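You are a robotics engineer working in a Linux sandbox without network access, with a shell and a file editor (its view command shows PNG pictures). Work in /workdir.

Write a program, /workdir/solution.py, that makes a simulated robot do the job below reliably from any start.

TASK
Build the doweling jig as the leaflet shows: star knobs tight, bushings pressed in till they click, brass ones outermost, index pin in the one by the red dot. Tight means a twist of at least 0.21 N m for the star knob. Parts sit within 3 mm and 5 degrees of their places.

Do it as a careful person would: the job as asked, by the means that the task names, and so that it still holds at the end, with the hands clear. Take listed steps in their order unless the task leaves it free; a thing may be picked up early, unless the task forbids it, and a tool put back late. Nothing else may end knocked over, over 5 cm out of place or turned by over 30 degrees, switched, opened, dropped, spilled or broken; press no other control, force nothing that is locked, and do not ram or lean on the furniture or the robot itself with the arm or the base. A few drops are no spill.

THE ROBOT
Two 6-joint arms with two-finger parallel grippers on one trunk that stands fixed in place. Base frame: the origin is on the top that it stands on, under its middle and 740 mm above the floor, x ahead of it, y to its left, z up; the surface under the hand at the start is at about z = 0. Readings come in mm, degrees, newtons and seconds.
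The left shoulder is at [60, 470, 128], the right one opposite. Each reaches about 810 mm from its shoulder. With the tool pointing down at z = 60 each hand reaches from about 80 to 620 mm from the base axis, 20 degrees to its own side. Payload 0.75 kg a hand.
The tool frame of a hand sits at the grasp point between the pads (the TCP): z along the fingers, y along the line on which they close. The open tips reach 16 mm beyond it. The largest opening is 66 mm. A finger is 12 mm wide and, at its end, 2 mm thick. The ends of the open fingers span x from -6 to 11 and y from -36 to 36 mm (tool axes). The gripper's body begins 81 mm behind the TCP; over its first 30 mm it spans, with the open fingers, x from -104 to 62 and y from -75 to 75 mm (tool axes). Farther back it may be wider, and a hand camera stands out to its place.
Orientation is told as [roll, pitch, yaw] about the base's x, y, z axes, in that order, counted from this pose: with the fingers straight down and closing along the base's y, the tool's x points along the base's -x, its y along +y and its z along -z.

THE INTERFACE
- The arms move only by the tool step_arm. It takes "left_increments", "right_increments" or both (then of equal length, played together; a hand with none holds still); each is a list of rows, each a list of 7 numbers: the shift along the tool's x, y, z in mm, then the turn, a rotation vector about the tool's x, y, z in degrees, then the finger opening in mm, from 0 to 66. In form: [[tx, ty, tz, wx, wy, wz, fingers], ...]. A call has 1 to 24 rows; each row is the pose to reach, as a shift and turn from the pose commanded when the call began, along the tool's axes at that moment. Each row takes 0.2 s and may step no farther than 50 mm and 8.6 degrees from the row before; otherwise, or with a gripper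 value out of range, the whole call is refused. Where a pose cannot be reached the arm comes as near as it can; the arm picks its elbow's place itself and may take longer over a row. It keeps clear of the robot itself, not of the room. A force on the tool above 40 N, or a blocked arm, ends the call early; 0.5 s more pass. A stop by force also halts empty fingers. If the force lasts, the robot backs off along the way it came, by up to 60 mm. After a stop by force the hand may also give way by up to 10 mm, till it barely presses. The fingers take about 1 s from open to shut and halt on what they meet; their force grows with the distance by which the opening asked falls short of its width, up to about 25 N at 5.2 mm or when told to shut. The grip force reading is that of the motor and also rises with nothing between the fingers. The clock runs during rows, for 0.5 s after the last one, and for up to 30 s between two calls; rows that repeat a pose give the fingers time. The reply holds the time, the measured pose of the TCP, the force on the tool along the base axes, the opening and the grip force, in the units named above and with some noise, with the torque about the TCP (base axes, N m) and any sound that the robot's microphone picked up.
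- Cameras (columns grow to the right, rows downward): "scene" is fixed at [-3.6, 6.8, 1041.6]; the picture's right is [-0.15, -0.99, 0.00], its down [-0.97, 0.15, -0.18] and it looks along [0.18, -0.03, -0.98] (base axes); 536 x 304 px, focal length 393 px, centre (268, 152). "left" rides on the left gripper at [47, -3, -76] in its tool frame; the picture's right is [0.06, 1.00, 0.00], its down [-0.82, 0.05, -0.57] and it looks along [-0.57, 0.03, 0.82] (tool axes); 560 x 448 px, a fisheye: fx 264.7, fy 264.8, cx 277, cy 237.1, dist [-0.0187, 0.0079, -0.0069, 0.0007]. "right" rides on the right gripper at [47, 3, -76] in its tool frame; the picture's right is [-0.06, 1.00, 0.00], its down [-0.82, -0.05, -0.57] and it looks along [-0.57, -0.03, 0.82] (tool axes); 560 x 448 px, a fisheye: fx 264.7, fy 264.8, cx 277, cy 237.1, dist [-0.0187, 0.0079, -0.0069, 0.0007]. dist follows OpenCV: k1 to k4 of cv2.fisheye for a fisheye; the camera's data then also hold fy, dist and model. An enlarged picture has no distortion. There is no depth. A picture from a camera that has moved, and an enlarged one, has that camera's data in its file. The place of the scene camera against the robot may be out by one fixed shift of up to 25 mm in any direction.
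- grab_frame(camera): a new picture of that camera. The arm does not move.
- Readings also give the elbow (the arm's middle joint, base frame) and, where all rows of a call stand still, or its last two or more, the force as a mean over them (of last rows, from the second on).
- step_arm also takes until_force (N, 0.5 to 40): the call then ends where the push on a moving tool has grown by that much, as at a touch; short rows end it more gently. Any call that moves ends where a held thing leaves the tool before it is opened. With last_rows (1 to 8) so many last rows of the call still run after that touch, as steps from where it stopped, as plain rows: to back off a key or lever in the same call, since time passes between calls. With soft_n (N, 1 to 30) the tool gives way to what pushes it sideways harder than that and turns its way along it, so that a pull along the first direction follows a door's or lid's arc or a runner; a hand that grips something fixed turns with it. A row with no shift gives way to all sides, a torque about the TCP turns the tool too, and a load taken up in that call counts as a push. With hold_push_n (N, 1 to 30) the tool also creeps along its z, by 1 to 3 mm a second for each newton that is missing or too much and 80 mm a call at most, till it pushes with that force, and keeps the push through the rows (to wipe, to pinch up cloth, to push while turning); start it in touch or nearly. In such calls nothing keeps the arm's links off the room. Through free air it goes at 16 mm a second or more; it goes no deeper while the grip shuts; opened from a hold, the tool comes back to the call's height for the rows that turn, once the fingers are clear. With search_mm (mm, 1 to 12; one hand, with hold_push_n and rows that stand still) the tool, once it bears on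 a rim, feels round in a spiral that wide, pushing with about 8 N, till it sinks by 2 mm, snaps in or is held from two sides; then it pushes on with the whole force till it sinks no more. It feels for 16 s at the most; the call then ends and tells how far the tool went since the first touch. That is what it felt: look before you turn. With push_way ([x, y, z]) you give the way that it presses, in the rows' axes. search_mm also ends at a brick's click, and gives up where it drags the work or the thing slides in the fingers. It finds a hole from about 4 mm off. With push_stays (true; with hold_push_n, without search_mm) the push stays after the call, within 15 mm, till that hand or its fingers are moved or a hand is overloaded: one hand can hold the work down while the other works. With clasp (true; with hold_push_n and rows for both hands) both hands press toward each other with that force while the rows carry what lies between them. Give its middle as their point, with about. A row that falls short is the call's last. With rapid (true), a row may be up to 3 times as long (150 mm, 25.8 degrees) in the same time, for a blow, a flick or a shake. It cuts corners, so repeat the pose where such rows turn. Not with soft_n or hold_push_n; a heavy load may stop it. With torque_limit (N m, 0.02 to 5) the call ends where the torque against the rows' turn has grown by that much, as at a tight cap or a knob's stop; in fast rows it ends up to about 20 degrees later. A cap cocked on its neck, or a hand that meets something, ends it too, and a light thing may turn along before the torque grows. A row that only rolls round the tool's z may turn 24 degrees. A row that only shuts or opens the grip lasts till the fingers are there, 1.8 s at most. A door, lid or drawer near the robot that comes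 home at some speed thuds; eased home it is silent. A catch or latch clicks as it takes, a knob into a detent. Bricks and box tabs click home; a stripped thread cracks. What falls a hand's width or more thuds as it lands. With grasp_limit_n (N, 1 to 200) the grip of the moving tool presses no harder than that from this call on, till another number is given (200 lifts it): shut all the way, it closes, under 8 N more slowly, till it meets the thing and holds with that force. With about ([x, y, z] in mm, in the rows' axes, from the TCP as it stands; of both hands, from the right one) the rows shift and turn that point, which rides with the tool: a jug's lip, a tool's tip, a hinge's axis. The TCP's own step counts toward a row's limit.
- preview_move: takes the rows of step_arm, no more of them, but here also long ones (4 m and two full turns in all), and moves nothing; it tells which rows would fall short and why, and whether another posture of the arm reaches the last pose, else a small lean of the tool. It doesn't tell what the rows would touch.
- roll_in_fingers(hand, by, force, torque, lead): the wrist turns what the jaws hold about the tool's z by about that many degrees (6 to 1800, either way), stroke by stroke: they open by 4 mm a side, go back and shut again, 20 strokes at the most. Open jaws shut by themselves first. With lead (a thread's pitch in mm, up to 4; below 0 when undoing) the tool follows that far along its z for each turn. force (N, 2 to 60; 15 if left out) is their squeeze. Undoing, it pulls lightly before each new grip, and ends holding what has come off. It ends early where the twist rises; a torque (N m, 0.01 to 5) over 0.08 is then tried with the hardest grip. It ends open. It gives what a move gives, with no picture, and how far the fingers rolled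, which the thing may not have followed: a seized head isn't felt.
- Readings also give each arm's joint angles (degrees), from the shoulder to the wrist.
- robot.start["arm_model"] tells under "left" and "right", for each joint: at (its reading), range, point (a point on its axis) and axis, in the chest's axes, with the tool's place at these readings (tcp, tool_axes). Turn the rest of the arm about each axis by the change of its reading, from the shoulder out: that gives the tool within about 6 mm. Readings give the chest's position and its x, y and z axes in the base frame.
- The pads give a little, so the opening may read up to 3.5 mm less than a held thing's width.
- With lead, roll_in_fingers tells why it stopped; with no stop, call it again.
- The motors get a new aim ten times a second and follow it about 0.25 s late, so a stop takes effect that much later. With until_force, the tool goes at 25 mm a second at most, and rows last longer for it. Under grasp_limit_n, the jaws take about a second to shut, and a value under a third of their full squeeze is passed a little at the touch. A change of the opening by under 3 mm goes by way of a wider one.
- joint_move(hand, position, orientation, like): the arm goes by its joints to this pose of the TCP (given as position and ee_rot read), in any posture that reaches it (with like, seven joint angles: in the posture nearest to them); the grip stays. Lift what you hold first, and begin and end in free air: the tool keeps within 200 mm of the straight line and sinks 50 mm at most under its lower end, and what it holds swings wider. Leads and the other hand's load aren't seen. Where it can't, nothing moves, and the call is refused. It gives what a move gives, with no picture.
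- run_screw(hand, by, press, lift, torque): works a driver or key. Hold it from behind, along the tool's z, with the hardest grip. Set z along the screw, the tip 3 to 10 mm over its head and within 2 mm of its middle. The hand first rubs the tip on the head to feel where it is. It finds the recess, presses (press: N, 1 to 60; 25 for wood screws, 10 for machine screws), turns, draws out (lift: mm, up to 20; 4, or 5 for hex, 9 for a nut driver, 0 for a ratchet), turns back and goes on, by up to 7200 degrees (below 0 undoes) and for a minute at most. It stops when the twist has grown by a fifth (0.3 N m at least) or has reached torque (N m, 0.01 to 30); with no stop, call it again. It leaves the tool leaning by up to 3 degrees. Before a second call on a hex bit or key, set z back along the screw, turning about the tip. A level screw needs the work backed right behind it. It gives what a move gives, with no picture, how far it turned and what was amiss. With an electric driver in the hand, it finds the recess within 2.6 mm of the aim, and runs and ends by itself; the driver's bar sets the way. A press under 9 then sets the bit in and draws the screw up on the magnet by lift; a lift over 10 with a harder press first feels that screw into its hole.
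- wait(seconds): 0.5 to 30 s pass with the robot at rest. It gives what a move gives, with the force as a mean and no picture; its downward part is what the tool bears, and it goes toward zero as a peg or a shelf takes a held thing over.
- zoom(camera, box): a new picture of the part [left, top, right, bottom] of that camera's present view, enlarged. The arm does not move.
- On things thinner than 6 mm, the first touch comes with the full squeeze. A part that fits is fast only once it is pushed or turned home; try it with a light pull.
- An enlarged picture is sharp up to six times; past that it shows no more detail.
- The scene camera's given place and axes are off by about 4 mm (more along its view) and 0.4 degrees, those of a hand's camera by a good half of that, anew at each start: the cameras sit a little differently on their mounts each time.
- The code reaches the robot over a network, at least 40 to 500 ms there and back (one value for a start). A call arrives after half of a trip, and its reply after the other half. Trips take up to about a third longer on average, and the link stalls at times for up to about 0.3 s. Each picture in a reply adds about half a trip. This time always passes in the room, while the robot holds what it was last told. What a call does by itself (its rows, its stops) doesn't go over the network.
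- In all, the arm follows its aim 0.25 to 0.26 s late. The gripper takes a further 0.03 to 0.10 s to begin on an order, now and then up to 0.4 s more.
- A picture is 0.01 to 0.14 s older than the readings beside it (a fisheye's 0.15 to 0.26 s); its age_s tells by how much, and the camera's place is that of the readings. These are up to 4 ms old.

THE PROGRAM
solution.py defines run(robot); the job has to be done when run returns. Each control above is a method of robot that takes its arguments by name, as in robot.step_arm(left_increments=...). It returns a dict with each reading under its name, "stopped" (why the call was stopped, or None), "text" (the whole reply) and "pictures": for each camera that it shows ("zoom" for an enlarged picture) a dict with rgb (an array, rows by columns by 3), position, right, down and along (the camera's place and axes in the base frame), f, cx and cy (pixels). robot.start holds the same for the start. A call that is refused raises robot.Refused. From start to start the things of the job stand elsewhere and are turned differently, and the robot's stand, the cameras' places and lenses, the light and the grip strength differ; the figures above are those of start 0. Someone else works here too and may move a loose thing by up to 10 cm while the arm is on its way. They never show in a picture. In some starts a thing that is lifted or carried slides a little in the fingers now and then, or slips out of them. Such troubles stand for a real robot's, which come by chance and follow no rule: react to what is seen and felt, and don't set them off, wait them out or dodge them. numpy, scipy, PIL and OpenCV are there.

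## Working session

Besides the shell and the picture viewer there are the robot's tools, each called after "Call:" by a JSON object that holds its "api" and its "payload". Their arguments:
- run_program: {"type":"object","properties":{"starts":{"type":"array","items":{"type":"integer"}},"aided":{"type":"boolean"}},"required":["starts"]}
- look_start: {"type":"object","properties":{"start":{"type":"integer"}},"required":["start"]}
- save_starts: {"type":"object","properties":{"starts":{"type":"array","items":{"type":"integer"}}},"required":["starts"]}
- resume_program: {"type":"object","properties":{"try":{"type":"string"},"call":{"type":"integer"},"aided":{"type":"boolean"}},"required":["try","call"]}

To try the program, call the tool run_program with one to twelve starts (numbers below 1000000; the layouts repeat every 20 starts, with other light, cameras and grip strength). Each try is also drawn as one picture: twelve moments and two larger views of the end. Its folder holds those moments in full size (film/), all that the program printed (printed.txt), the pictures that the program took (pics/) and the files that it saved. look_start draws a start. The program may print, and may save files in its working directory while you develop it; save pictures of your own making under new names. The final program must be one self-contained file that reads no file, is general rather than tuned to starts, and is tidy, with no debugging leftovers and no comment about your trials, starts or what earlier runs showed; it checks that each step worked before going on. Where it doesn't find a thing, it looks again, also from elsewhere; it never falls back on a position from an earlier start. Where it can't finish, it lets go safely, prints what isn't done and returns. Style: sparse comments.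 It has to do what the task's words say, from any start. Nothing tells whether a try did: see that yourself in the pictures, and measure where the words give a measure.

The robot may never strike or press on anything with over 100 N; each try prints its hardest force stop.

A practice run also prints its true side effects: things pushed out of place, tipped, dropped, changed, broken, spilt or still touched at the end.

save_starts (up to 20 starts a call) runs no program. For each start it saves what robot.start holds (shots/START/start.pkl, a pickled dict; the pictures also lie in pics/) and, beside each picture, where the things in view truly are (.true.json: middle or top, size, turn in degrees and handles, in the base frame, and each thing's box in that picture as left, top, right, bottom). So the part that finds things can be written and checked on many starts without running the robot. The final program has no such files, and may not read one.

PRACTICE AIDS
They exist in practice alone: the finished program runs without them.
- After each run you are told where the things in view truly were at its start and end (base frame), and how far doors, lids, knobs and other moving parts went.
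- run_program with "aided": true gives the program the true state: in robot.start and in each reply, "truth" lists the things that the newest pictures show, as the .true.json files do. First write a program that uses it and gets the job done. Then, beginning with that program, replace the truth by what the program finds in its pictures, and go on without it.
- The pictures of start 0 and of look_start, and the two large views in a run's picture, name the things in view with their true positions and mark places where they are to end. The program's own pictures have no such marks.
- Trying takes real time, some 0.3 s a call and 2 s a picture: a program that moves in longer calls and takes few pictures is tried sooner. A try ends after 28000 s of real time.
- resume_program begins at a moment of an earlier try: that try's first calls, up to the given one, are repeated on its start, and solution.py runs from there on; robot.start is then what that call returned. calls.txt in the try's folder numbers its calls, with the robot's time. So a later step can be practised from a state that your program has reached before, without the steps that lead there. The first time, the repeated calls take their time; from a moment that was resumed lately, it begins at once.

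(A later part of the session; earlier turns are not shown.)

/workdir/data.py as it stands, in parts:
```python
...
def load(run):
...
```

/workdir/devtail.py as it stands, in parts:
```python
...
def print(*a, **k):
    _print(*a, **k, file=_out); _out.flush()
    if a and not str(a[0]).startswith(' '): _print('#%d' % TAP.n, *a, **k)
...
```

```bash
cd /workdir; cat src/e_arm.py src/f_cell.py src/g_search.py
```

```text
# ---------------------------------------------------------------- arms

JOINTS = [0, 1, 3, 4, 5, 6]
SHOULDER, ELBOW, ROLL = np.eye(6)[[1, 2, 5]]
WRIST = np.array([0, 0, 0, 1, 1, 1])
SHAKE = np.array([3.5, -3.5, 3.5, -3.5, 2.5, -1.5, 0.8, -0.4, 0]) * DEG
LIGHT, FIRM = 6, 200
UPPER_ARM, FOREARM, HAND = 305.9, 300.0, 199.8
JOINT_STIFFNESS = np.array([8.0, 8.0, 8.0, 3.0, 3.0, 3.0]) / DEG
SCATTER = np.diag(np.array([0.18, 0.45, 0.4, 0.15, 0.27, 0.25]) * DEG) ** 2


class Trouble(Exception):
    """A step that did not go as it should."""


SETBACKS = (Trouble, np.linalg.LinAlgError)


def facing(p, heading):
    return pose(p, yawed(heading) @ TOOL_DOWN)


def lean_and_heading(T):
    lean = align(-UP, T[:3, 2])
    return turn_of(lean), yaw_of(lean.T @ T[:3, :3] @ TOOL_DOWN)


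class Arm:
    """One arm: where its tool truly is, and moves that allow for the joints' friction."""

    def __init__(self, cell, side):
        self.cell, self.belief, self.side = cell, cell.belief, side
        start = cell.robot.start
        model = start["arm_model"][side]
        chest = pose(start["chest position"], np.array(start["chest axes"]).T)
        self.zero = np.array(model["at"])[JOINTS] * DEG
        self.range = np.array(model["range"])[JOINTS] * DEG
        self.points = apply(chest, np.array(model["point"])[JOINTS])
        self.axes = unit(np.array(model["axis"])[JOINTS] @ chest[:3, :3].T)
        U, _, Vt = np.linalg.svd(np.array(model["tool_axes"]).T)
        self.tip = chest @ pose(model["tcp"], U @ Vt)
        self.fisheye = View(start["pictures"][side])
        self.mount = inv(self.stated(start)) @ self.fisheye.stated
        knuckles = np.vstack([self.fisheye.rgb[280:330, u:u + 40].reshape(-1, 3) for u in (20, 500)]).mean(0) + 1
        self.white = knuckles / knuckles.mean()
        self.belief.set((side, "base"), pose(self.points[1]), doubt([8, 6, 3], [0.4, 0.4, 0.01]))
        self.belief.set((side, "joints"), np.zeros(6), np.diag(np.array([1, 0.5, 0.5, 2.7, 2.7, 2.7]) * DEG) ** 2)
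        self.belief.set((side, "mount"), self.mount, doubt([2, 2, 3], 0.3))
        self.belief.set((side, "flex"), np.eye(4), doubt(0.4, 0.08))
        self.q, self.anchor, self.asked, self.squeeze = self.zero, self.zero, OPEN, FIRM
        self.held, self.parked, self.missed = None, False, []
        self.read(start)
        self.forget_command()

    def chain(self, q):
        """The tool's pose for these joint angles, and its Jacobian in the tool's axes."""
        T, points, axes = np.eye(4), [], []
        for p, a, angle in zip(self.points, self.axes, q - self.zero):
            points.append(apply(T, p))
            axes.append(T[:3, :3] @ a)
            R = turn(a * angle)
            T = T @ pose(p - R @ p, R)
        T, axes = T @ self.tip, np.array(axes)
        return T, np.hstack([np.cross(axes, T[:3, 3] - points) @ T[:3, :3], axes @ T[:3, :3]]).T

    def solve(self, T, q):
        for _ in range(25):
            now, J = self.chain(q)
            step = np.linalg.solve(J, gap(now, T))
            q = q + step * min(1, 0.3 / max(abs(step).max(), 1e-9))
            if abs(step).max() < 1e-4:
                return q
        raise Trouble(f"the {self.side} arm cannot reach {T[:3, 3].round()}")

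    def stated(self, reply):
        R = Rotation.from_euler("xyz", reply[self.side + "_ee_rot"], degrees=True).as_matrix()
        return pose(reply[self.side + "_position"], R @ TOOL_DOWN)

    def read(self, reply):
        stated = self.stated(reply)
        self.opening = reply[self.side + "_gripper_width"]
        self.twist = abs(reply[self.side + "_moment"] @ stated[:3, 2])
        way = gap(self.chain(self.q)[0], stated)
        kept = np.exp(-np.linalg.norm(way[:3]) / 250 - np.linalg.norm(way[3:]) / (80 * DEG))
        self.belief.fade((self.side, "flex"), kept, doubt(0.4, 0.08))
        self.belief.set((self.side, "noise"), np.eye(4), doubt(0.12, 0.05))
        angles = np.array(reply[self.side + "_joint angles"])[JOINTS] * DEG
        T, J = self.chain(angles)
        self.q = angles + J.T @ np.linalg.solve(J @ J.T + doubt(0.15, 0.01) / DEG ** 2, gap(T, stated))

    def frame(self, q=None):
        belief, side = self.belief, self.side
        T, J = self.chain((self.q if q is None else q) + belief.value[side, "joints"])
        links = Frame(pose(-self.points[1]) @ T, J @ belief.pick((side, "joints")))
        return belief.frame((side, "base")) @ links @ belief.frame((side, "flex")) @ belief.frame((side, "noise"))

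    @property
    def T(self):
        return self.frame().T

    @property
    def shoulder(self):
        return self.belief.value[self.side, "base"][:3, 3]

    def camera(self, q=None):
        return self.frame(q) @ self.belief.frame((self.side, "mount"))

    def shown(self, T, X):
        """The share of the points that the hand's camera would show with the tool at T."""
        X, eye = apply(inv(T), X), self.mount[:3, 3]
        shown = self.fisheye.shows(self.fisheye.project(apply(inv(self.mount), X)), 12)
        if self.held:
            shown &= ~Group([(self.held.shape, self.held.local)]).hides(eye, X, -2)
        return (shown & ~behind_fingers(eye, X, self.opening if self.held else OPEN)).mean()

    def joints_for(self, T, near):
        value, side = self.belief.value, self.side
        links = pose(self.points[1]) @ inv(value[side, "base"]) @ T @ inv(value[side, "flex"])
        bent = near + ELBOW * lack(near @ ELBOW, 20 * DEG)
        return self.solve(links, bent + value[side, "joints"]) - value[side, "joints"]

    def dead_band(self, q):
        """The middle and half the width of the range in which each joint's command leaves it stuck."""
        reach = np.linalg.norm((self.chain(q)[0][:3, 3] - self.points[1])[:2])
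        load = reach / 500 * bool(self.held and self.held.kind.big)
        low = -np.array([0.12, np.clip(reach / 232 - 0.12, 0.75, 2.3) + 0.4 * load, 0.92, 0.1, 0.14 + 0.15 * load, 0.17])
        high = np.array([0.12, -0.17 - 0.27 * load, -0.04, 0.1, 0.14 + 0.1 * load, 0.17])
        return (high + low) / 2 * DEG, (high - low) / 2 * DEG

    def forget_command(self):
        self.command = self.q + self.dead_band(self.q)[0]
        self.vague = np.diag(np.array([0.2, 0.4, 0.4, 0.2, 0.4, 1.0]) * DEG) ** 2

    def send(self, rows, command, options):
        """Rows count from the robot's last command, which is known only by how the joints followed."""
        self.asked = rows[-1][6]
        rows = {self.side + "_increments": np.array(rows).tolist()}
        reply = self.cell.call("step_arm", **rows, **options, grasp_limit_n=self.squeeze)
        (A, before), (B, after) = self.chain(self.command), self.chain(command)
        carry = np.linalg.solve(after, adjoint(inv(B) @ A) @ before)
        self.command, self.vague = command, carry @ self.vague @ carry.T + (0.01 * DEG) ** 2 * np.eye(6)
        if reply["stopped"] or "out of reach" in reply["text"]:
            self.forget_command()
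        return reply

    def bearing(self, p):
        return np.arctan2(p[1] - self.shoulder[1], p[0] - self.shoulder[0]) / DEG

    def roll(self, T):
        return wrap(lean_and_heading(T)[1] - self.bearing(T[:3, 3]))

    def posture(self, T):
        """The elbow's place, the wrist's distance from the shoulder, and the wrist's bend and roll."""
        wrist = apply(T, [0, 0, -HAND]) - self.shoulder
        far = np.linalg.norm(wrist)
        rise = np.arcsin(wrist[2] / far) + np.arccos(min((UPPER_ARM ** 2 + far ** 2 - FOREARM ** 2) / (2 * UPPER_ARM * far), 1))
        elbow = UPPER_ARM * (np.cos(rise) * unit(wrist * [1, 1, 0]) + np.sin(rise) * UP)
        x, y, z = unit(wrist - elbow) @ T[:3, :3]
        return elbow + self.shoulder, far, np.arccos(z) / DEG, np.arctan2(y, -x) / DEG

    def slack(self, T):
        """How far the pose keeps from the limits of the arm, and the elbow from the wall."""
        elbow, far, bend, _ = self.posture(T)
        return min(596 - far, far - 150, 3 * (120 - bend), 3 * (bend - 15), elbow[1] - self.cell.wall - 62)

    def eased(self, T):
        """T, leant toward or away from the shoulder as far as these limits ask."""
        axis = np.cross(unit((T[:3, 3] - self.shoulder) * [1, 1, 0]), UP)
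        leant = (pose(T[:3, 3], turn(axis * deg * DEG) @ T[:3, :3]) for deg in sorted(range(-45, 46), key=abs))
        return next((other for other in leant if self.slack(other) >= 0), T)

    def line(self, A, B, step=15.0):
        """Poses from A to B that turn the way the wrist can."""
        a, b = (np.r_[T[:3, 3], lean_and_heading(T)[0] / DEG, self.bearing(T[:3, 3]) + self.roll(T)] for T in (A, B))
        n = int(max(np.linalg.norm((b - a)[:3]), 3 * np.linalg.norm((b - a)[3:])) / step) + 2
        return [pose(x[:3], turn(x[3:6] * DEG) @ yawed(x[6]) @ TOOL_DOWN) for x in np.linspace(a, b, n)]

    def play(self, joints, opening=None, then=None, push=0.0, touching=False, rest=1, driven=True, **options):
        """One call through these joint angles, after which the fingers may go to `then`. `push` (N) bears down
        without bending the wrist away. Joints that are `driven` are led by as much as their friction asks."""
        self.asked = self.asked if opening is None else opening
        joints, origin, aims, way = np.array([self.q, *joints]), inv(self.chain(self.command)[0]), [], np.zeros(6)
        for k, q in enumerate(joints[1:], 1):
            change = q - joints[k - 1]
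            change = np.where(abs(change) > 0.04 * DEG, change, joints[-1] - joints[k - 1])
            way = np.where(abs(change) > 0.06 * DEG, np.sign(change), way) * driven
            (T, J), (middle, half) = self.chain(q), self.dead_band(q)
            bear = J[:3].T @ -T[2, :3] * push / 1000 / JOINT_STIFFNESS
            lag = middle + half * np.where(way, way, np.sign(bear) * (abs(bear) > 0.05 * DEG))
            aims.append(gap(np.eye(4), origin @ self.chain(q + lag + bear)[0]) / ([1] * 3 + [DEG] * 3))
        rows = [np.zeros(6)]
        for aim in aims + aims[-1:] * rest:
            step = aim - rows[-1]
            rows.append(rows[-1] + step / max(1, np.linalg.norm(step[:3]) / 49, np.linalg.norm(step[3:]) / 8.5))
        openings = [self.asked] * len(aims) + [self.asked if then is None else then] * rest
        reply = self.send(np.c_[rows[1:], openings], q + lag + bear, options)
        moved = (way != 0) & (np.ptp(joints, axis=0) > 0.4 * DEG)
        if moved.any() and not (touching or push or reply["stopped"]):
            gain = self.vague[:, moved] @ np.linalg.inv((self.vague + SCATTER)[moved][:, moved])
            self.command = self.command + gain @ (self.q + lag - self.command)[moved]
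            self.vague = self.vague - gain @ self.vague[moved]
        return reply

    def follow(self, path, pace=36.0, **options):
        """Along a path at `pace` mm a row at the most, easing in and out."""
        steps = np.array([gap(A, B) for A, B in zip(path, path[1:])])
        rows = np.maximum(np.linalg.norm(steps[:, :3], axis=1) / pace, np.linalg.norm(steps[:, 3:], axis=1) / (7 * DEG))
        marks = np.r_[0, np.cumsum(rows + 1e-9)]
        calls = int(marks[-1] / 19.5) + 1
        for begin in np.arange(calls) * marks[-1] / calls:
            n = int(np.ceil(marks[-1] / calls + min(2, 2 * marks[-1])))
            speed = np.minimum(1, np.minimum(np.arange(1, n + 1), np.arange(n, 0, -1)) / 3)
            joints = [self.q]
            for x in np.interp(begin + np.cumsum(speed) / speed.sum() * marks[-1] / calls, marks, range(len(path))):
                i = min(int(x), len(steps) - 1)
                joints.append(self.joints_for(path[i] @ nudge(steps[i] * (x - i)), joints[-1]))
            reply = self.play(joints[1:], **options)
            if reply["stopped"]:
                raise Trouble(f"the {self.side} arm {reply['stopped']}")

    def go(self, T, pace=36.0, **options):
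        self.follow(self.line(self.T, T), pace, **options)

    def rise(self, mm, pace=12.0, **options):
        self.go(self.eased(raised(self.T, mm)), pace, **options)

    def short_of(self, T, mm):
        """The pose from which the shoulder alone lowers the tool onto T."""
        axis = np.cross(UP, unit((T[:3, 3] - self.shoulder) * [1, 1, 0]))
        R = turn(-axis * mm / np.linalg.norm((T[:3, 3] - self.shoulder)[:2]))
        return pose(self.shoulder - R @ self.shoulder, R) @ T

    def to_go(self, T, tip):
        """The turns of shoulder and wrist that bring a point of the tool to where it lies at T."""
        joints = [1, 3, 4, 5]
        J = (adjoint(pose(-np.asarray(tip, float))) @ self.chain(self.q)[1])[[0, 1, 2, 5]][:, joints]
        change = np.zeros(6)
        change[joints] = np.linalg.solve(J, gap(self.T @ pose(tip), T @ pose(tip))[[0, 1, 2, 5]])
        return change

    def aim(self, T, tip, mm=0.35, deg=3.0):
        """Sets the wrist so that the shoulder alone leads to T. A shake of the last joint keeps the others from sticking."""
        for ease in np.linspace(1, 2.5, 6):
            change = self.to_go(T, tip) * WRIST
            if np.linalg.norm(change[3:5]) * (HAND + tip[2]) < ease * mm and abs(change[5]) < ease * deg * DEG:
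                return
            q = self.q + change
            self.play([q + ROLL * angle for angle in SHAKE], touching=True, driven=False)
            self.command = self.command + self.q - q

    def dip(self, T, tip, **options):
        change = self.to_go(T, tip) * SHOULDER
        n = int(abs(change[1]) / (0.25 * DEG)) + 1
        return self.play([self.q + change * k / n for k in range(1, n + 1)][-20:], **options)

    def wiggle(self, T, tip, mm, push):
        """Feels round T in a spiral, bearing down and twisting the held part to and fro by a millimetre."""
        twist = min(SHAKE[0], 1 / np.linalg.norm(apply(self.held.local, self.held.shape.cloud())[:, :2], axis=1).max())
        spiral = [self.to_go(pose(mm * min(k / 14, 1) * yawed(k * 45)[0]) @ T, tip) + ROLL * twist * (-1) ** k
                  for k in range(1, 22)]
        self.play([self.q + change * WRIST for change in spiral + [self.to_go(T, tip)]], push=push)

    def spin(self, deg, rate=24.0, lead=0.0, then=None, **options):
        """Rolls the last joint alone, clockwise as seen from above."""
        rows = [[0, 0, lead * share, 0, 0, deg * share, self.asked]
                for share in np.linspace(0, 1, int(np.ceil(abs(deg) / rate)) + 1)[1:]]
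        command = self.command + ROLL * deg * DEG * self.chain(self.q)[1][5, 5]
        command = self.solve(self.chain(command)[0] @ pose([0, 0, lead]), command)
        return self.send(rows + rows[-1:] + [[*rows[-1][:6], then]] * 2 * (then is not None), command, options)

    def hover(self, **options):
        """Back to the anchor with all joints but the last. While that one turns, the others hardly stick."""
        self.play([np.r_[self.anchor[:5], self.q[5]]], driven=False, **options)

    def fingers(self, opening):
        self.play([self.q], then=opening, rest=2)

    def grips(self, kind):
        return -3.5 < self.opening - kind.width < 4.5


# ---------------------------------------------------------------- the cell

NUDGED = doubt([4, 4, 0.05], [0.02, 0.02, 3])
SLID = doubt([2.5, 0.4, 2.5], [1.5, 7, 3])
EXACT, FAIR, ROUGH = doubt(0.1, 0.03), doubt(0.5, 0.15), doubt(1.5, 0.4)


class Cell:
    """The robot, its cameras and the parts."""

    def __init__(self, robot):
        self.robot, self.belief, self.parts = robot, Belief(), []
        self.left, self.right = self.arms = [Arm(self, side) for side in ("left", "right")]
        self.leaflets, self.wall, self.clicks = [], self.right.shoulder[1] - 85, 0

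    def add(self, kind, name=None):
        self.parts.append(Part(self.belief, kind, name or kind.name))
        return self.parts[-1]

    @property
    def pole(self):
        return pose(np.mean([arm.shoulder - arm.points[1] for arm in self.arms], 0))

    def solids(self, skip=()):
        return ([(POLE, self.pole)] + [(ARM_BASE, flat(*arm.shoulder[:2], 0)) for arm in self.arms]
                + [(LEAFLET, T) for T in self.leaflets]
                + [(part.shape, part.T) for part in self.parts if part.placed and part not in skip])

    def call(self, name, **arguments):
        try:
            reply = getattr(self.robot, name)(**arguments)
        except self.robot.Refused as refusal:
            raise Trouble(f"{name} was refused: {refusal}") from refusal
        if "left_position" in reply:
            for arm in self.arms:
                arm.read(reply)
            heard = reply["text"].partition("heard:")[2].partition("\n")[0]
            self.clicks += "snap" in heard or "click" in heard
        return reply

    def picture(self, arm, around=None):
        """A picture from a hand: the whole view, or one enlarged to hold these points."""
        if around is None:
            view = View(self.call("grab_frame", camera=arm.side)["pictures"][arm.side])
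        else:
            lens = arm.fisheye
            uv = lens.project(apply(inv(arm.camera().T), around))
            half = np.clip(np.ptp(uv, axis=0).max() / 2 + 12, 48, 200)
            middle = np.clip((uv.min(0) + uv.max(0)) / 2, half, np.array([lens.w, lens.h]) - half)
            box = [int(x) for x in (*(middle - half), *(middle + half))]
            view = View(self.call("zoom", camera=arm.side, box=box)["pictures"]["zoom"])
        view.arm, view.q, view.white = arm, arm.q, arm.white
        view.opening = arm.opening + (1.5 if arm.held else 0)
        return view

    def screen(self, view, skip=(), slack=-0.3):
        """A test for points, in the camera's frame, that the fingers or other things cover."""
        camera, mount = view.arm.camera(view.q).T, self.belief.value[view.arm.side, "mount"]
        others = Group([(shape, inv(camera) @ T) for shape, T in self.solids(skip)])
        return lambda X: behind_fingers(mount[:3, 3], apply(mount, X), view.opening) | others.hides(np.zeros(3), X, slack)

    def take_in(self, view, part, fit, noise=EXACT):
        self.belief.observe(lambda: view.arm.camera(view.q).inverse() @ part.frame(), fit.T, fit.H, fit.b, noise)

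    def fit_whole(self, view, part, noise, move=np.eye(4)):
        """Fits a part and its company, as they would lie after a move."""
        group = [part] + [other for other in part.company if other.known and other.root is part.root]
        shape = Group([(other.shape, inv(part.T) @ other.T) for other in group])
        seen = view.arm.camera(view.q).inverse() @ move @ part.frame()
        return best_fit(view, shape, seen.T, self.belief.cov(seen) + doubt(0.23, 0.04) + noise, self.screen(view, group))

    def match(self, view, part, upset=None, least=0.5, noise=EXACT):
        """Refines a part's pose, allowing for an `upset` of it. False: it isn't there; None: it is out of view."""
        fit = self.fit_whole(view, part, noise)
        if fit is None:
            return None
        if upset is not None and (fit.quality < 0.88 or fit.surprise > 15):
            moves = part.frame().J[:, self.belief.rows[part.root]]
            other = self.fit_whole(view, part, noise + moves @ upset @ moves.T)
            if other.bears_out(least) and other.merit > fit.merit + 0.05:
                self.belief.loosen(part.root, upset)
                fit = other
        if fit.bears_out(least):
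            self.take_in(view, part, fit, noise)
        return fit.bears_out(least)

    def probe(self, view, kind, guess, noise, aimed=50.0, skip=()):
        """Fits a shape at a guessed frame whose bearing in this view is good to `aimed` mm."""
        seen = view.arm.camera(view.q).inverse() @ guess
        cov = self.belief.cov(seen) + noise
        ray, H = unit(inv(seen.T)[:3, 3]), np.zeros((6, 6))
        H[:3, :3] = (np.eye(3) - np.outer(ray, ray)) / aimed ** 2
        return best_fit(view, kind.shape, seen.T, cov, self.screen(view, skip), np.linalg.inv(np.linalg.inv(cov) + H))

    def find_fingers(self, view):
        """Learns from the fingertips how the camera sits on its hand."""
        def predict():
            return self.belief.frame((view.arm.side, "mount")).inverse()
        guess = predict()
        fit = best_fit(view, finger_shape(view.opening), guess.T, self.belief.cov(guess) + doubt(0.2, 0.05),
                       lambda X: np.zeros(len(X), bool))
        if fit is not None and fit.bears_out(0.5):
            self.belief.observe(predict, fit.T, fit.H, fit.b, doubt(0.25, 0.3))


# ---------------------------------------------------------------- finding things

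def ring(lx, ly, z, step):
    return Shape().box(lx, ly, z, z).edges(UP, step)[0][::2]


def grid(xs, ys, z):
    return np.stack(np.meshgrid(xs, ys, [z], indexing="ij"), -1)[:, :, 0]


def peaks(score, size, least, count):
    found = np.argwhere((score == ndimage.maximum_filter(score, size)) & (score > least))
    return sorted(map(tuple, found), key=lambda index: -score[index])[:count]


class Scan:
    """A wide picture, to be searched for what the known things do not explain."""

    def __init__(self, cell, view, skip=()):
        self.cell, self.view, self.skip = cell, view, skip
        self.refresh()
        bright, yellow, red = view.colours()
        light = bright / np.median(bright[self.free > 0])
        paper = np.clip((light - 1) / 0.25, -1, 1) + np.clip(yellow / 0.03 + 1, -1, 1)
        features = {"shade": 0.5 * np.log(bright + 10), "yellow": 3 * yellow, "red": 3 * red, "paper": paper / 2,
                    "wood": np.clip(yellow / 0.06, -1, 1), "brown": np.clip(red / 0.08, -1, 1)}
        self.features = {name: image.astype(np.float16) for name, image in features.items()}

    def refresh(self):
        view = self.view
        self.camera = view.arm.camera(view.q).T
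        uv = grid(np.arange(1, view.w, 4), np.arange(1, view.h, 4), 0)[..., :2].reshape(-1, 2)
        rays = view.rays(uv)
        sink = np.maximum(-rays @ self.camera[2, :3], 0.15)
        free = view.shows(uv, 6) & ~self.cell.screen(view, self.skip, -4)(rays * (self.camera[2, 3] / sink)[:, None])
        free = cv2.erode(free.reshape(-1, len(range(1, view.h, 4))).T.astype(np.float32), np.ones((2, 2)))
        self.free = cv2.resize(free, (view.w, view.h), interpolation=cv2.INTER_NEAREST)

    def at(self, X, names, reach):
        """These features at points of the room, and last whether the points are in sight."""
        image = np.dstack([self.features[name] * self.free for name in names] + [self.free]).astype(np.float32)
        near = np.linalg.norm((X - self.camera[:3, 3])[..., :2], axis=-1, keepdims=True) < reach
        return self.view.sample(image, self.view.project(apply(inv(self.camera), X))) * near

    def specks(self, z=6.0):
        """Small things on the table: how plainly each shows, where it is, its hue and where it was seen from."""
        xs, ys = (c + np.arange(-420, 421, 2.0) for c in self.camera[:2, 3])
        image, score = self.at(grid(xs, ys, z), ["shade", "yellow", "red"], 410), 0
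        for r in (3.5, 5.5, 8.0):
            inner, outer = cv2.GaussianBlur(image, (0, 0), 0.45 * r), cv2.GaussianBlur(image, (0, 0), 1.2)
            around = np.stack([np.roll(outer, np.rint((1.3 * r + 3) * np.array([np.cos(a), np.sin(a)])).astype(int),
                                       (0, 1)) for a in np.arange(12) * np.pi / 6])
            seen = around[..., 3] > 0.97
            contrast = np.sort(np.where(seen, np.linalg.norm((around - inner)[..., :3], axis=-1), 9), 0)[2]
            bare = np.where(seen, around[..., 1], 0).sum(0) < 0.03 * seen.sum(0)
            score = np.maximum(score, contrast * (inner[..., 3] > 0.97) * (seen.sum(0) > 7) * bare)
        found = []
        for i, j in peaks(score, 17, 0.15, 8):
            hue = "red" if image[i, j, 2] > 0.45 else "yellow" if image[i, j, 1] > 0.2 else "grey"
            found.append((score[i, j], np.array([xs[i], ys[j], z]), hue, self.camera[:3, 3]))
        return found


def pooled(scans, X, name, reach):
    """A feature's mean over all scans that show the points, and whether any does."""
    total = sum(scan.at(X, [name], reach) for scan in scans)
    return total / np.maximum(total[..., 1:], 1)


def hunt(scans, name, inside, outside, yaws, reach=520.0, span=((-60, 620), (-600, 600)), step=4.0):
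    """The places, best first, where a feature is high at the inside points and low at the outside ones."""
    pad = int(np.linalg.norm(outside[:, :2], axis=1).max() / step) + 2
    xs, ys = (np.arange(lo - pad * step, hi + pad * step, step) for lo, hi in span)
    layers = {z: pooled(scans, grid(xs, ys, z), name, reach) for z in {*inside[:, 2], *outside[:, 2]}}
    n, m, scores = len(xs) - 2 * pad, len(ys) - 2 * pad, []
    for yaw in yaws:
        score = 0
        for sign, points in ((1, inside), (-1, outside)):
            cells = np.rint(points @ yawed(yaw).T / step).astype(int) + pad
            total = sum(layers[z][i:i + n, j:j + m] for z, (i, j, _) in zip(points[:, 2], cells)) / len(points)
            score = score + np.where(total[..., 1] > 0.65, sign * total[..., 0] / (0.3 + 0.7 * total[..., 1]), -9)
        scores.append(score)
    scores = np.array(scores)
    return [(scores[:, i, j].max(), flat(xs[i + pad], ys[j + pad], 0, yaws[scores[:, i, j].argmax()]))
            for i, j in peaks(scores.max(0), int(pad * 0.7) * 2 + 1, 0.6, 3)]


def hunt_slabs(scans, name, lx, ly, top):
    inside = np.vstack([ring(lx - 10, ly - 10, z, lx / 8) for z in (0.2 * top, 0.8 * top)])
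    outside = ring(lx + 12 + top, ly + 12 + top, top / 2, lx / 16)
    return hunt(scans, name, inside, outside, np.arange(0, 180, 4))


def hunt_leaflets(scans):
    sides = [(0, y, z) for z in (10, 70, 140) for y in (-1, 1)]
    inside = apply(SLOPE, [(0, y, z) for z in (6, 70, 140) for y in np.linspace(-203, 203, 9)])
    outside = np.vstack([[(-8, y, 0) for y in np.linspace(-200, 200, 14)],
                         *(apply(SLOPE, np.multiply(sides, [1, y, 1])) for y in (219, 235))])
    return hunt(scans, "paper", inside.round(), outside.round(), np.arange(-30, 31, 2), 700, ((280, 640), (-400, 900)))
```

```bash
cd /workdir; cat devtail.py; cat src/d_belief.py | sed -n 60,139p; ls runs/042_start237 | head -50
```

```text
# ---- development harness
import pickle, os, time, sys, traceback, copyreg, builtins
np.set_printoptions(suppress=True, linewidth=200, precision=1)
LOG = []; TAP = None; _out = open('detail.txt', 'w')
_print = builtins.print
def print(*a, **k):
    _print(*a, **k, file=_out); _out.flush()
    if a and not str(a[0]).startswith(' '): _print('#%d' % TAP.n, *a, **k)
class Tap:
    def __init__(s, robot):
        s.r = robot; s.start = robot.start; s.Refused = robot.Refused; s.n = 0; s.last = robot.start
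    def __getattr__(s, name):
        if name.startswith('__'): raise AttributeError(name)
        def f(**k):
            s.n += 1
            r = getattr(s.r, name)(**k)
            e = {a: b for a, b in r.items() if a != 'pictures'}
            e['cams'] = {c: {a: b for a, b in p.items() if a != 'rgb'} for c, p in r.get('pictures', {}).items()}
            LOG.append((name, k, e))
            if 'left_position' in r:
                s.last = r
                tail = [l for l in r['text'].split('chest axes')[-1].split('\n')[1:] if l.strip() and 'stops so far' not in l and not l.startswith('stopped')]
                if tail: print('  #%d %s: %s' % (s.n, name, ' | '.join(tail)[:300]))
            if r.get('stopped'): print('  #%d %s STOP: %s' % (s.n, name, r['stopped'][:120]))
            return r
        return f
_bf = best_fit
def best_fit(view, shape, T, cov, hidden, spread=None):
    fit = _bf(view, shape, T, cov, hidden, spread)
    view.__dict__.setdefault('fits', []).append(fit)
    return fit
def fitinfo(f): return 'none' if f is None else 'q%.2f n%d s%.0f b%.0f' % (f.quality, f.count, f.surprise, f.breadth)
_match = Cell.match
def _m(self, view, part, *a, **k):
    cam = lambda: view.arm.camera(view.q).T
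    before = inv(cam()) @ part.T; n = len(view.__dict__.get('fits', []))
    ok = _match(self, view, part, *a, **k)
    d = cam()[:3, :3] @ ((inv(cam()) @ part.T)[:3, 3] - before[:3, 3])
    if ok is not None: print('  #%d match %s %s' % (view.n, part.name, 'ok ' if ok else 'BAD'), ' / '.join(map(fitinfo, view.fits[n:])), d, *(['grip', part.local[:3, 3], 'tilt %.1f' % (180 - tilt_of(part.local))] if isinstance(part.parent, Arm) else []))
    draw_fits(view)
    return ok
Cell.match = _m
_trial = Cell.probe
def _t(self, view, kind, *a, **k):
    f = _trial(self, view, kind, *a, **k); print('  #%d trial %s' % (view.n, kind.name), fitinfo(f)); draw_fits(view); return f
Cell.probe = _t
_pic = Cell.picture
def _p(self, *a, **k):
    v = _pic(self, *a, **k); v.n = TAP.n; return v
Cell.picture = _p
def draw_fits(v):
    im = v.rgb[:, :, ::-1].copy()
    for f in v.fits:
        if f is None or not f.count: continue
        for u, m in zip(v.project(apply(f.T, f.X)), f.met):
            cv2.circle(im, tuple(int(x) for x in np.round(u * 16)), 14, (0, 255, 0) if m > .5 else (0, 0, 255), -1, cv2.LINE_AA, 4)
    cv2.imwrite('fit%04d.jpg' % v.n, im)
_read = Arm.read
def _rd(self, reply):
    self.force = np.array(reply[self.side + "_contact_force"]); _read(self, reply)
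Arm.read = _rd
def report(arm, T, tip, tag):
    d = apply(arm.T, tip) - apply(T, tip); print('  #%d' % TAP.n, tag, d, gap(T, arm.T)[3:] / DEG, 'F', arm.force, 'w', arm.opening)
class Pick(pickle.Pickler):
    def persistent_id(s, o):
        if isinstance(o, Tap): return 'robot'
        if isinstance(o, type) and globals().get(o.__name__) is o and o.__module__ == Cell.__module__: return 'class ' + o.__name__
        if isinstance(o, (Shape, Kind)):
            for k, v in globals().items():
                if v is o: return 'class ' + k
                if isinstance(v, Kind) and v.shape is o: return 'shape ' + k
class Unpick(pickle.Unpickler):
    def persistent_load(s, p): return TAP if p == 'robot' else globals()[p[6:]] if p[:5] == 'class' else globals()[p[6:]].shape
def checkpoint(obj, tag):
    with open('ck_%s.pkl' % tag, 'wb') as f:
        p = Pick(f); p.dispatch_table = {c: (lambda o: (copyreg._reconstructor, (type(o), object, None), o.__dict__)) for c in globals().values() if isinstance(c, type) and c.__module__ == Cell.__module__}
        p.dump((TAP.n, obj))
def restore(path):
    n, obj = Unpick(open(path, 'rb')).load(); TAP.n = n
    return obj
RESUME = None; UNTIL = 99
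_persist, _recover, _init, _steps, _run = Job.persist, Job.recover, Job.__init__, Job.steps, run
def _ps(self, step, *a):
    self.stepno = getattr(self, 'stepno', -1) + 1
    if self.stepno >= UNTIL: raise Trouble('dev stop')
    checkpoint(self, str(TAP.n)); print(' == step %d %s call %d t %.0f' % (self.stepno, step.__name__, TAP.n, TAP.last['t']))
    r = _persist(self, step, *a)
    if self.stepno == 0: print('  found', [(p.name[:7], p.T[:3, 3].round().astype(int).tolist()) if p.known else (p.name, None) for p in self.parts], 'wall', self.wall, 'leaflets', [(T[:2, 3], round(yaw_of(T))) for T in self.leaflets])
    return r
def _rc(self):
    checkpoint(self, '%d_r' % TAP.n); _recover(self)
def _in(self, robot):
    if not RESUME: return _init(self, robot)
    old = restore(RESUME); self.__dict__ = old.__dict__
    for arm in self.arms: arm.cell = self; arm.__dict__.setdefault('squeeze', 200); arm.__dict__.setdefault('limit', 200)
    if not hasattr(self, 'leaflets'): self.leaflets = [T for s, T in self.fixtures[3:]]
    self.first = self.stepno; self.stepno -= 1; self.__dict__.setdefault('dot_up', True)
    if RESUME.endswith('_r.pkl'): _recover(self)
Job.persist, Job.recover, Job.__init__ = _ps, _rc, _in
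Job.steps = lambda self: _steps(self)[getattr(self, 'first', 0):]
def run(robot):
    global TAP
    TAP = Tap(robot); t0 = time.time()
    LOG.append(('start', {}, {a: b for a, b in robot.start.items() if a != 'pictures'}))
    LOG[0][2]['cams0'] = {c: {a: b for a, b in p.items() if a != 'rgb'} for c, p in robot.start.get('pictures', {}).items()}
    try:
        _run(TAP)
    except Exception:
        print(traceback.format_exc()[-900:])
    finally:
        pickle.dump(LOG, open('log.pkl', 'wb'))
        print('sim %.0f s' % TAP.last.get('t', 0), 'real %.0f s' % (time.time() - t0), 'cpu %.0f s' % time.process_time())

    def cov(self, frame):
        return frame.J @ self.P @ frame.J.T

    def observe(self, predict, T, H, b, noise):
        """Takes in a measured pose T with information H and gradient b."""
        before, dx = dict(self.value), np.zeros(len(self.P))
        for _ in range(3):
            frame = predict()
            gain = self.P @ frame.J.T @ np.linalg.inv(np.eye(6) + H @ (self.cov(frame) + noise))
            dx = gain @ (b + H @ (gap(frame.T, T) + frame.J @ dx))
            for key, value in before.items():
                d = dx[self.rows[key]]
                self.value[key] = value + d if value.ndim == 1 else value @ nudge(d)
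        self.P -= gain @ H @ frame.J @ self.P
        self.P = (self.P + self.P.T) / 2


class Part:
    """A thing whose pose is kept against what carries it: the table, a hand or another part."""

    def __init__(self, belief, kind, name):
        self.belief, self.kind, self.shape, self.name = belief, kind, kind.shape, name
        self.parent, self.known, self.last = None, False, None
        self.seat, self.turned, self.fast, self.company = None, 0.0, False, []

    def frame(self):
        own = self.belief.frame(self)
        return self.parent.frame() @ own if self.parent else own

    @property
    def T(self):
        return self.frame().T

    @property
    def local(self):
        return self.belief.value[self]

    @property
    def root(self):
        """The part that has to move for this one to move."""
        return self.parent.root if isinstance(self.parent, Part) else self

    @property
    def placed(self):
        return self.known and self.root.known

    @property
    def held(self):
        return self.known and self.parent is not None and not isinstance(self.parent, Part)

    def cloud(self):
        return apply(self.T, self.shape.cloud())

    def put(self, parent, T, noise):
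        self.parent, self.known = parent, True
        self.belief.set(self, T, noise)

    def hand_to(self, parent, noise):
        self.put(parent, parent.frame().inverse() @ self.frame() if parent else self.frame(), noise)

    def turn(self, deg):
        """Names another of its like sides the front."""
        self.put(self.parent, self.belief.frame(self) @ flat(0, 0, 0, deg), 0)

    def lose(self):
        if self.known:
            self.last = self.T
            self.hand_to(None, doubt(1, 1))
        self.known = False

    def loosen(self, mm, deg):
        self.belief.loosen(self, doubt(mm, deg))

    def rests(self):
        """Takes in that the part stands upright on the table."""
        T = self.T
        level = pose([*T[:2, 3], self.kind.height], align(T[:3, 2], UP) @ T[:3, :3])
        H = np.diag([0, 0, 1 / 0.2 ** 2, 1 / (0.1 * DEG) ** 2, 1 / (0.1 * DEG) ** 2, 0])
        self.belief.observe(self.frame, level, H, np.zeros(6), 0)
calls.txt
ck_0.pkl
ck_122.pkl
ck_145.pkl
ck_176_r.pkl
ck_183_r.pkl
ck_214_r.pkl
ck_245_r.pkl
ck_276_r.pkl
ck_307_r.pkl
ck_338_r.pkl
ck_47.pkl
ck_63.pkl
ck_82_r.pkl
ck_99.pkl
detail.txt
film
film.png
fit0004.jpg
fit0006.jpg
fit0008.jpg
fit0010.jpg
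fit0012.jpg
fit0014.jpg
fit0018.jpg
fit0020.jpg
fit0022.jpg
fit0024.jpg
fit0026.jpg
fit0028.jpg
fit0030.jpg
fit0034.jpg
fit0035.jpg
fit0037.jpg
fit0038.jpg
fit0040.jpg
fit0041.jpg
fit0043.jpg
fit0045.jpg
fit0047.jpg
fit0049.jpg
fit0056.jpg
fit0058.jpg
fit0063.jpg
fit0067.jpg
fit0069.jpg
fit0076.jpg
fit0078.jpg
fit0080.jpg
fit0082.jpg
```

```bash
cd /workdir; grep -n "found\|wall" runs/042_start24[24]/detail.txt | cut -c1-400 | head; grep -n -i "blocked\|upper arm" runs/04[0-2]*/detail.txt runs/03[89]*/detail.txt | cut -c1-300 | head -30
```

```text
runs/042_start242/detail.txt:93:  found [('bushing', [281, -247, 36]), ('fence', [276, 47, 30]), ('plate', [370, 215, 20]), ('washer ', [247, 274, 10]), ('index p', [436, -251, 46]), ('washer', [247, 249, 25]), ('washer', [247, 299, 26]), ('star kn', [53, -183, 25]), ('star kn', [193, -98, 24]), ('steel b', [255, -273, 45]), ('steel b', [252, -173, 45]), ('steel b', [257, -323, 45]), ('steel b', [
runs/042_start244/detail.txt:114:  found [('bushing', [220, -233, 36]), ('fence', [195, 19, 30]), ('plate', [291, 372, 20]), ('washer ', [144, 281, 10]), ('index p', [334, -261, 47]), ('washer', [144, 256, 25]), ('washer', [144, 306, 26]), ('star kn', [69, -127, 24]), ('star kn', [98, -260, 24]), ('steel b', [194, -258, 45]), ('steel b', [193, -158, 45]), ('steel b', [195, -308, 45]), ('steel b', 
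runs/042_start242/detail.txt:141:  #122 step_arm STOP: stopped in row 7 (right hand): the arm was blocked (upper arm on something outside); the commanded pose is now the measu
runs/042_start242/detail.txt:142:Trying again: the right arm stopped in row 7 (right hand): the arm was blocked (upper arm on something outside); the commanded pose is now the measured one.
runs/042_start242/detail.txt:143:  #124 step_arm STOP: stopped in row 4 (right hand): the arm was blocked; the commanded pose is now the measured one
runs/042_start242/detail.txt:144:Trying again: the right arm stopped in row 4 (right hand): the arm was blocked; the commanded pose is now the measured one.
runs/042_start244/detail.txt:163:  #128 step_arm STOP: stopped in row 6 (right hand): the arm was blocked; the commanded pose is now the measured one
runs/042_start244/detail.txt:164:Trying again: the right arm stopped in row 6 (right hand): the arm was blocked; the commanded pose is now the measured one.
runs/042_start244/detail.txt:167:  #130 step_arm STOP: stopped in row 3 (right hand): the arm was blocked (upper arm on something outside); the commanded pose is now the measu
runs/042_start244/detail.txt:168:Trying again: the right arm stopped in row 3 (right hand): the arm was blocked (upper arm on something outside); the commanded pose is now the measured one.
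runs/042_start244/detail.txt:171:  #132 step_arm STOP: stopped in row 4 (right hand): the arm was blocked; the commanded pose is now the measured one
runs/042_start244/detail.txt:172:Trying again: the right arm stopped in row 4 (right hand): the arm was blocked; the commanded pose is now the measured one.
```

```bash
cd /workdir; grep -o "wall .*" runs/042_start24[24]/detail.txt runs/04[01]*/detail.txt | cut -c1-200; sed -n 135,150p runs/042_start242/detail.txt | cut -c1-300; python - <<'E'
import pickle,numpy as np
np.set_printoptions(suppress=True,precision=1,linewidth=200)
for s,rng in ((242,range(119,130)),(244,range(125,137))):
    L=pickle.load(open(f'runs/042_start{s}/log.pkl','rb'))
    print(s, L[0][2]['arm_model']['right']['point'][1])
    for n in rng:
        name,k,r=L[n]
        if 'right_position' in r: print(n,name,list(k)[:1],np.array(r['right_position']),np.array(r['right_ee_rot']),'elbow',np.array(r['right_elbow']),np.array(r['right_joint angles']),np.array(r['right_contact_force']),(r['stopped'] or '')[:70])
E
```

```text
runs/042_start242/detail.txt:wall -572.0 leaflets [(array([472.,  92.]), 2)]
runs/042_start244/detail.txt:wall -572.0 leaflets [(array([360.,  12.]), -6), (array([428., 816.]), 0)]
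runs/040_start220/detail.txt:wall -614.0 leaflets [(array([448., 104.]), -6), (array([472., 776.]), 0)]
runs/040_start221/detail.txt:wall -566.0 leaflets [(array([396., 112.]), -6), (array([420., 824.]), 0)]
runs/040_start223/detail.txt:wall -662.0 leaflets [(array([ 484., -132.]), 8), (array([504., 720.]), 0)]
runs/040_start225/detail.txt:wall -572.0 leaflets [(array([368.,  96.]), -6), (array([432., 812.]), 0)]
runs/040_start226/detail.txt:wall -722.0 leaflets [(array([428., -80.]), 0), (array([492., 656.]), 0)]
runs/040_start227/detail.txt:wall -566.0 leaflets [(array([364.,   8.]), -6), (array([476., 824.]), 0)]
runs/040_start228/detail.txt:wall -770.0 leaflets [(array([468., -32.]), 0), (array([528., 608.]), 0), (array([288., 848.]), 0)]
runs/040_start229/detail.txt:wall -566.0 leaflets [(array([428.,  96.]), 0), (array([480., 824.]), 0)]
runs/040_start230/detail.txt:wall -614.0 leaflets [(array([380., 104.]), -2), (array([424., 764.]), 0)]
runs/040_start231/detail.txt:wall -566.0 leaflets [(array([492., 120.]), 8), (array([524., 772.]), 4), (array([288., 836.]), -2)]
runs/040_start232/detail.txt:wall -572.0 leaflets [(array([484.,  60.]), -12), (array([528., 780.]), -2), (array([296., 836.]), 2)]
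runs/040_start233/detail.txt:wall -662.0 leaflets [(array([376.,  12.]), 6), (array([420., 716.]), 0)]
  #114 aimed [ 0.1 -0.9  4.8] [-0.3 -0.6 -0.1] F [-0.3  1.4 -1.2] w 22.8
  #115 dipped [-0.1  0.8 -5.1] [-0.3  0.7 -0.2] F [-1.2  8.6  0. ] w 22.8
  #116 down [-0.1  0.7 -0.1] [-0.3  1.  -0.2] F [-0.2  3.6  3.3] w 22.8
  #119 match plate ok  q0.91 n193 s1 b55 [-0.2  0.6 -0.2]
  #120 match washer ok  q0.80 n192 s3 b67 [ 0.1  0.3 -0.5]
 == step 5 fit_knob call 120 t 254
  #122 step_arm STOP: stopped in row 7 (right hand): the arm was blocked (upper arm on something outside); the commanded pose is now the measu
Trying again: the right arm stopped in row 7 (right hand): the arm was blocked (upper arm on something outside); the commanded pose is now the measured one.
  #124 step_arm STOP: stopped in row 4 (right hand): the arm was blocked; the commanded pose is now the measured one
Trying again: the right arm stopped in row 4 (right hand): the arm was blocked; the commanded pose is now the measured one.
  #127 match star knob ok  q0.76 n242 s4 b79 / q0.77 n242 s3 b80 [-0.1  0.7  0.5]
  #134 match star knob ok  q0.92 n238 s0 b72 [0.1 0.1 0.3] grip [-0.5 -0.1  0.4] tilt 0.9
  #137 match plate ok  q0.76 n143 s6 b41 / q0.77 n143 s1 b43 [0.3 1.9 0.3]
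  #139 match star knob ok  q0.89 n229 s0 b66 [-0. -0. -0.] grip [-0.6  0.1  0.4] tilt 0.9
  #139 match plate ok  q0.85 n315 s3 b96 [0.2 0.  0.4]
  #142 aimed [0.1 1.3 7. ] [ 0.3  0.7 -0.3] F [4.7 7.1 0.6] w 28.6
242 [60.0, -470.0, 0.0]
121 step_arm ['left_increments'] [ 307.6 -405.4  219.1] [3.6 2.9 1.5] elbow [  24.2 -477.3  431.9] [ 11.4 -18.1   0.  110.7   4.   89.7   9.9] [ 0.3 -0.3 -0.1] 
122 step_arm ['right_increments'] [ 223.2 -338.5  181.3] [0.5 6.1 2.1] elbow [   2.9 -511.   426. ] [ 35.3 -24.5   0.  123.3   3.8  86.1  32.7] [ 1.7  1.8 -4.3] stopped in row 7 (right hand): the arm was blocked (upper arm on somet
123 wait ['seconds'] [ 223.1 -338.3  181.5] [0.6 6.2 2.2] elbow [   2.9 -511.   426. ] [ 35.2 -24.5   0.  123.3   3.9  86.1  32.6] [ 1.1  2.4 -3. ] 
124 step_arm ['right_increments'] [ 204.5 -321.4  172.9] [-1.6  8.5  1.7] elbow [  14.  -511.1  428.1] [ 41.8 -22.8   0.  123.8   4.2  86.6  39.4] [ 0.9  2.  -4.1] stopped in row 4 (right hand): the arm was blocked; the commanded pose
125 wait ['seconds'] [ 204.5 -321.3  173. ] [-1.6  8.5  1.8] elbow [  14.  -511.1  428.1] [ 41.8 -22.8   0.  123.8   4.3  86.6  39.3] [ 1.   2.6 -2.8] 
126 step_arm ['right_increments'] [  51.8 -192.1   63.8] [-1.1  5.3  6.9] elbow [  61.  -434.1  431.8] [ 88.   -4.4   0.  128.7   6.   57.8  77.7] [0.4 1.7 5.7] 
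128 step_arm ['right_increments'] [  53.1 -188.7   32.9] [-0.6  4.5  6.6] elbow [  62.1 -412.1  428. ] [ 88.3  -0.3   0.  131.1   5.7  50.6  77.9] [0.  2.3 5.3] 
129 step_arm ['right_increments'] [  53.2 -189.6   32.9] [-0.8  4.6  6.8] elbow [  62.1 -412.1  428. ] [ 88.2  -0.3   0.  131.1   5.7  50.7  77.7] [ 0.  -0.5 -2.2] 
244 [60.0, -470.0, 0.0]
127 step_arm ['left_increments'] [ 301.2 -412.   222.2] [ 3.1  2.9 -5.8] elbow [  15.1 -478.   431. ] [ 10.5 -19.8   0.  111.5   3.8  90.2  16.2] [ 0.7 -0.2  0.1] 
128 step_arm ['right_increments'] [ 228.1 -334.5  186.9] [1.6 4.8 5.9] elbow [   2.9 -511.1  425.9] [ 35.4 -24.5   0.  122.1   3.7  85.8  29.2] [-2.9 -1.  -6.2] stopped in row 6 (right hand): the arm was blocked; the commanded pose
129 wait ['seconds'] [ 227.9 -334.4  187.2] [1.6 4.8 5.9] elbow [   2.9 -511.1  425.9] [ 35.4 -24.5   0.  122.1   3.8  85.9  29.2] [-2.8 -1.1 -6.3] 
130 step_arm ['right_increments'] [ 221.9 -326.   182.5] [1.1 5.6 6.5] elbow [   8.  -511.1  426.9] [ 38.1 -23.6   0.  122.4   3.9  85.5  31.2] [ 0.5  1.5 -2.6] stopped in row 3 (right hand): the arm was blocked (upper arm on somet
131 wait ['seconds'] [ 221.8 -325.9  182.6] [1.1 5.6 6.4] elbow [   8.  -511.1  426.9] [ 38.1 -23.6   0.  122.3   3.9  85.5  31.2] [ 0.8  1.7 -3. ] 
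132 step_arm ['right_increments'] [ 215.  -319.   175.8] [0.4 5.9 6.5] elbow [  12.  -511.   427.1] [ 40.9 -23.1   0.  123.3   3.7  84.6  33.8] [-0.2  0.1 -4.6] stopped in row 4 (right hand): the arm was blocked; the commanded pose
133 wait ['seconds'] [ 215.  -319.2  176. ] [0.4 6.  6.4] elbow [  12.  -511.   427.1] [ 40.7 -23.1   0.  123.2   3.8  84.6  33.8] [-0.2  0.8 -3.3] 
134 step_arm ['right_increments'] [  69.9 -140.4   64.6] [ 2.9  5.4 36.4] elbow [  68.  -389.9  423.1] [ 84.6   4.    0.  118.2   7.   59.4  44.7] [1.4 1.3 4.7] 
136 step_arm ['right_increments'] [  70.4 -138.5   33. ] [ 3.1  4.6 36.1] elbow [  69.  -372.   418.1] [ 84.9   7.5   0.  120.8   7.   52.7  44.6] [0.1 1.5 5.2] 
```

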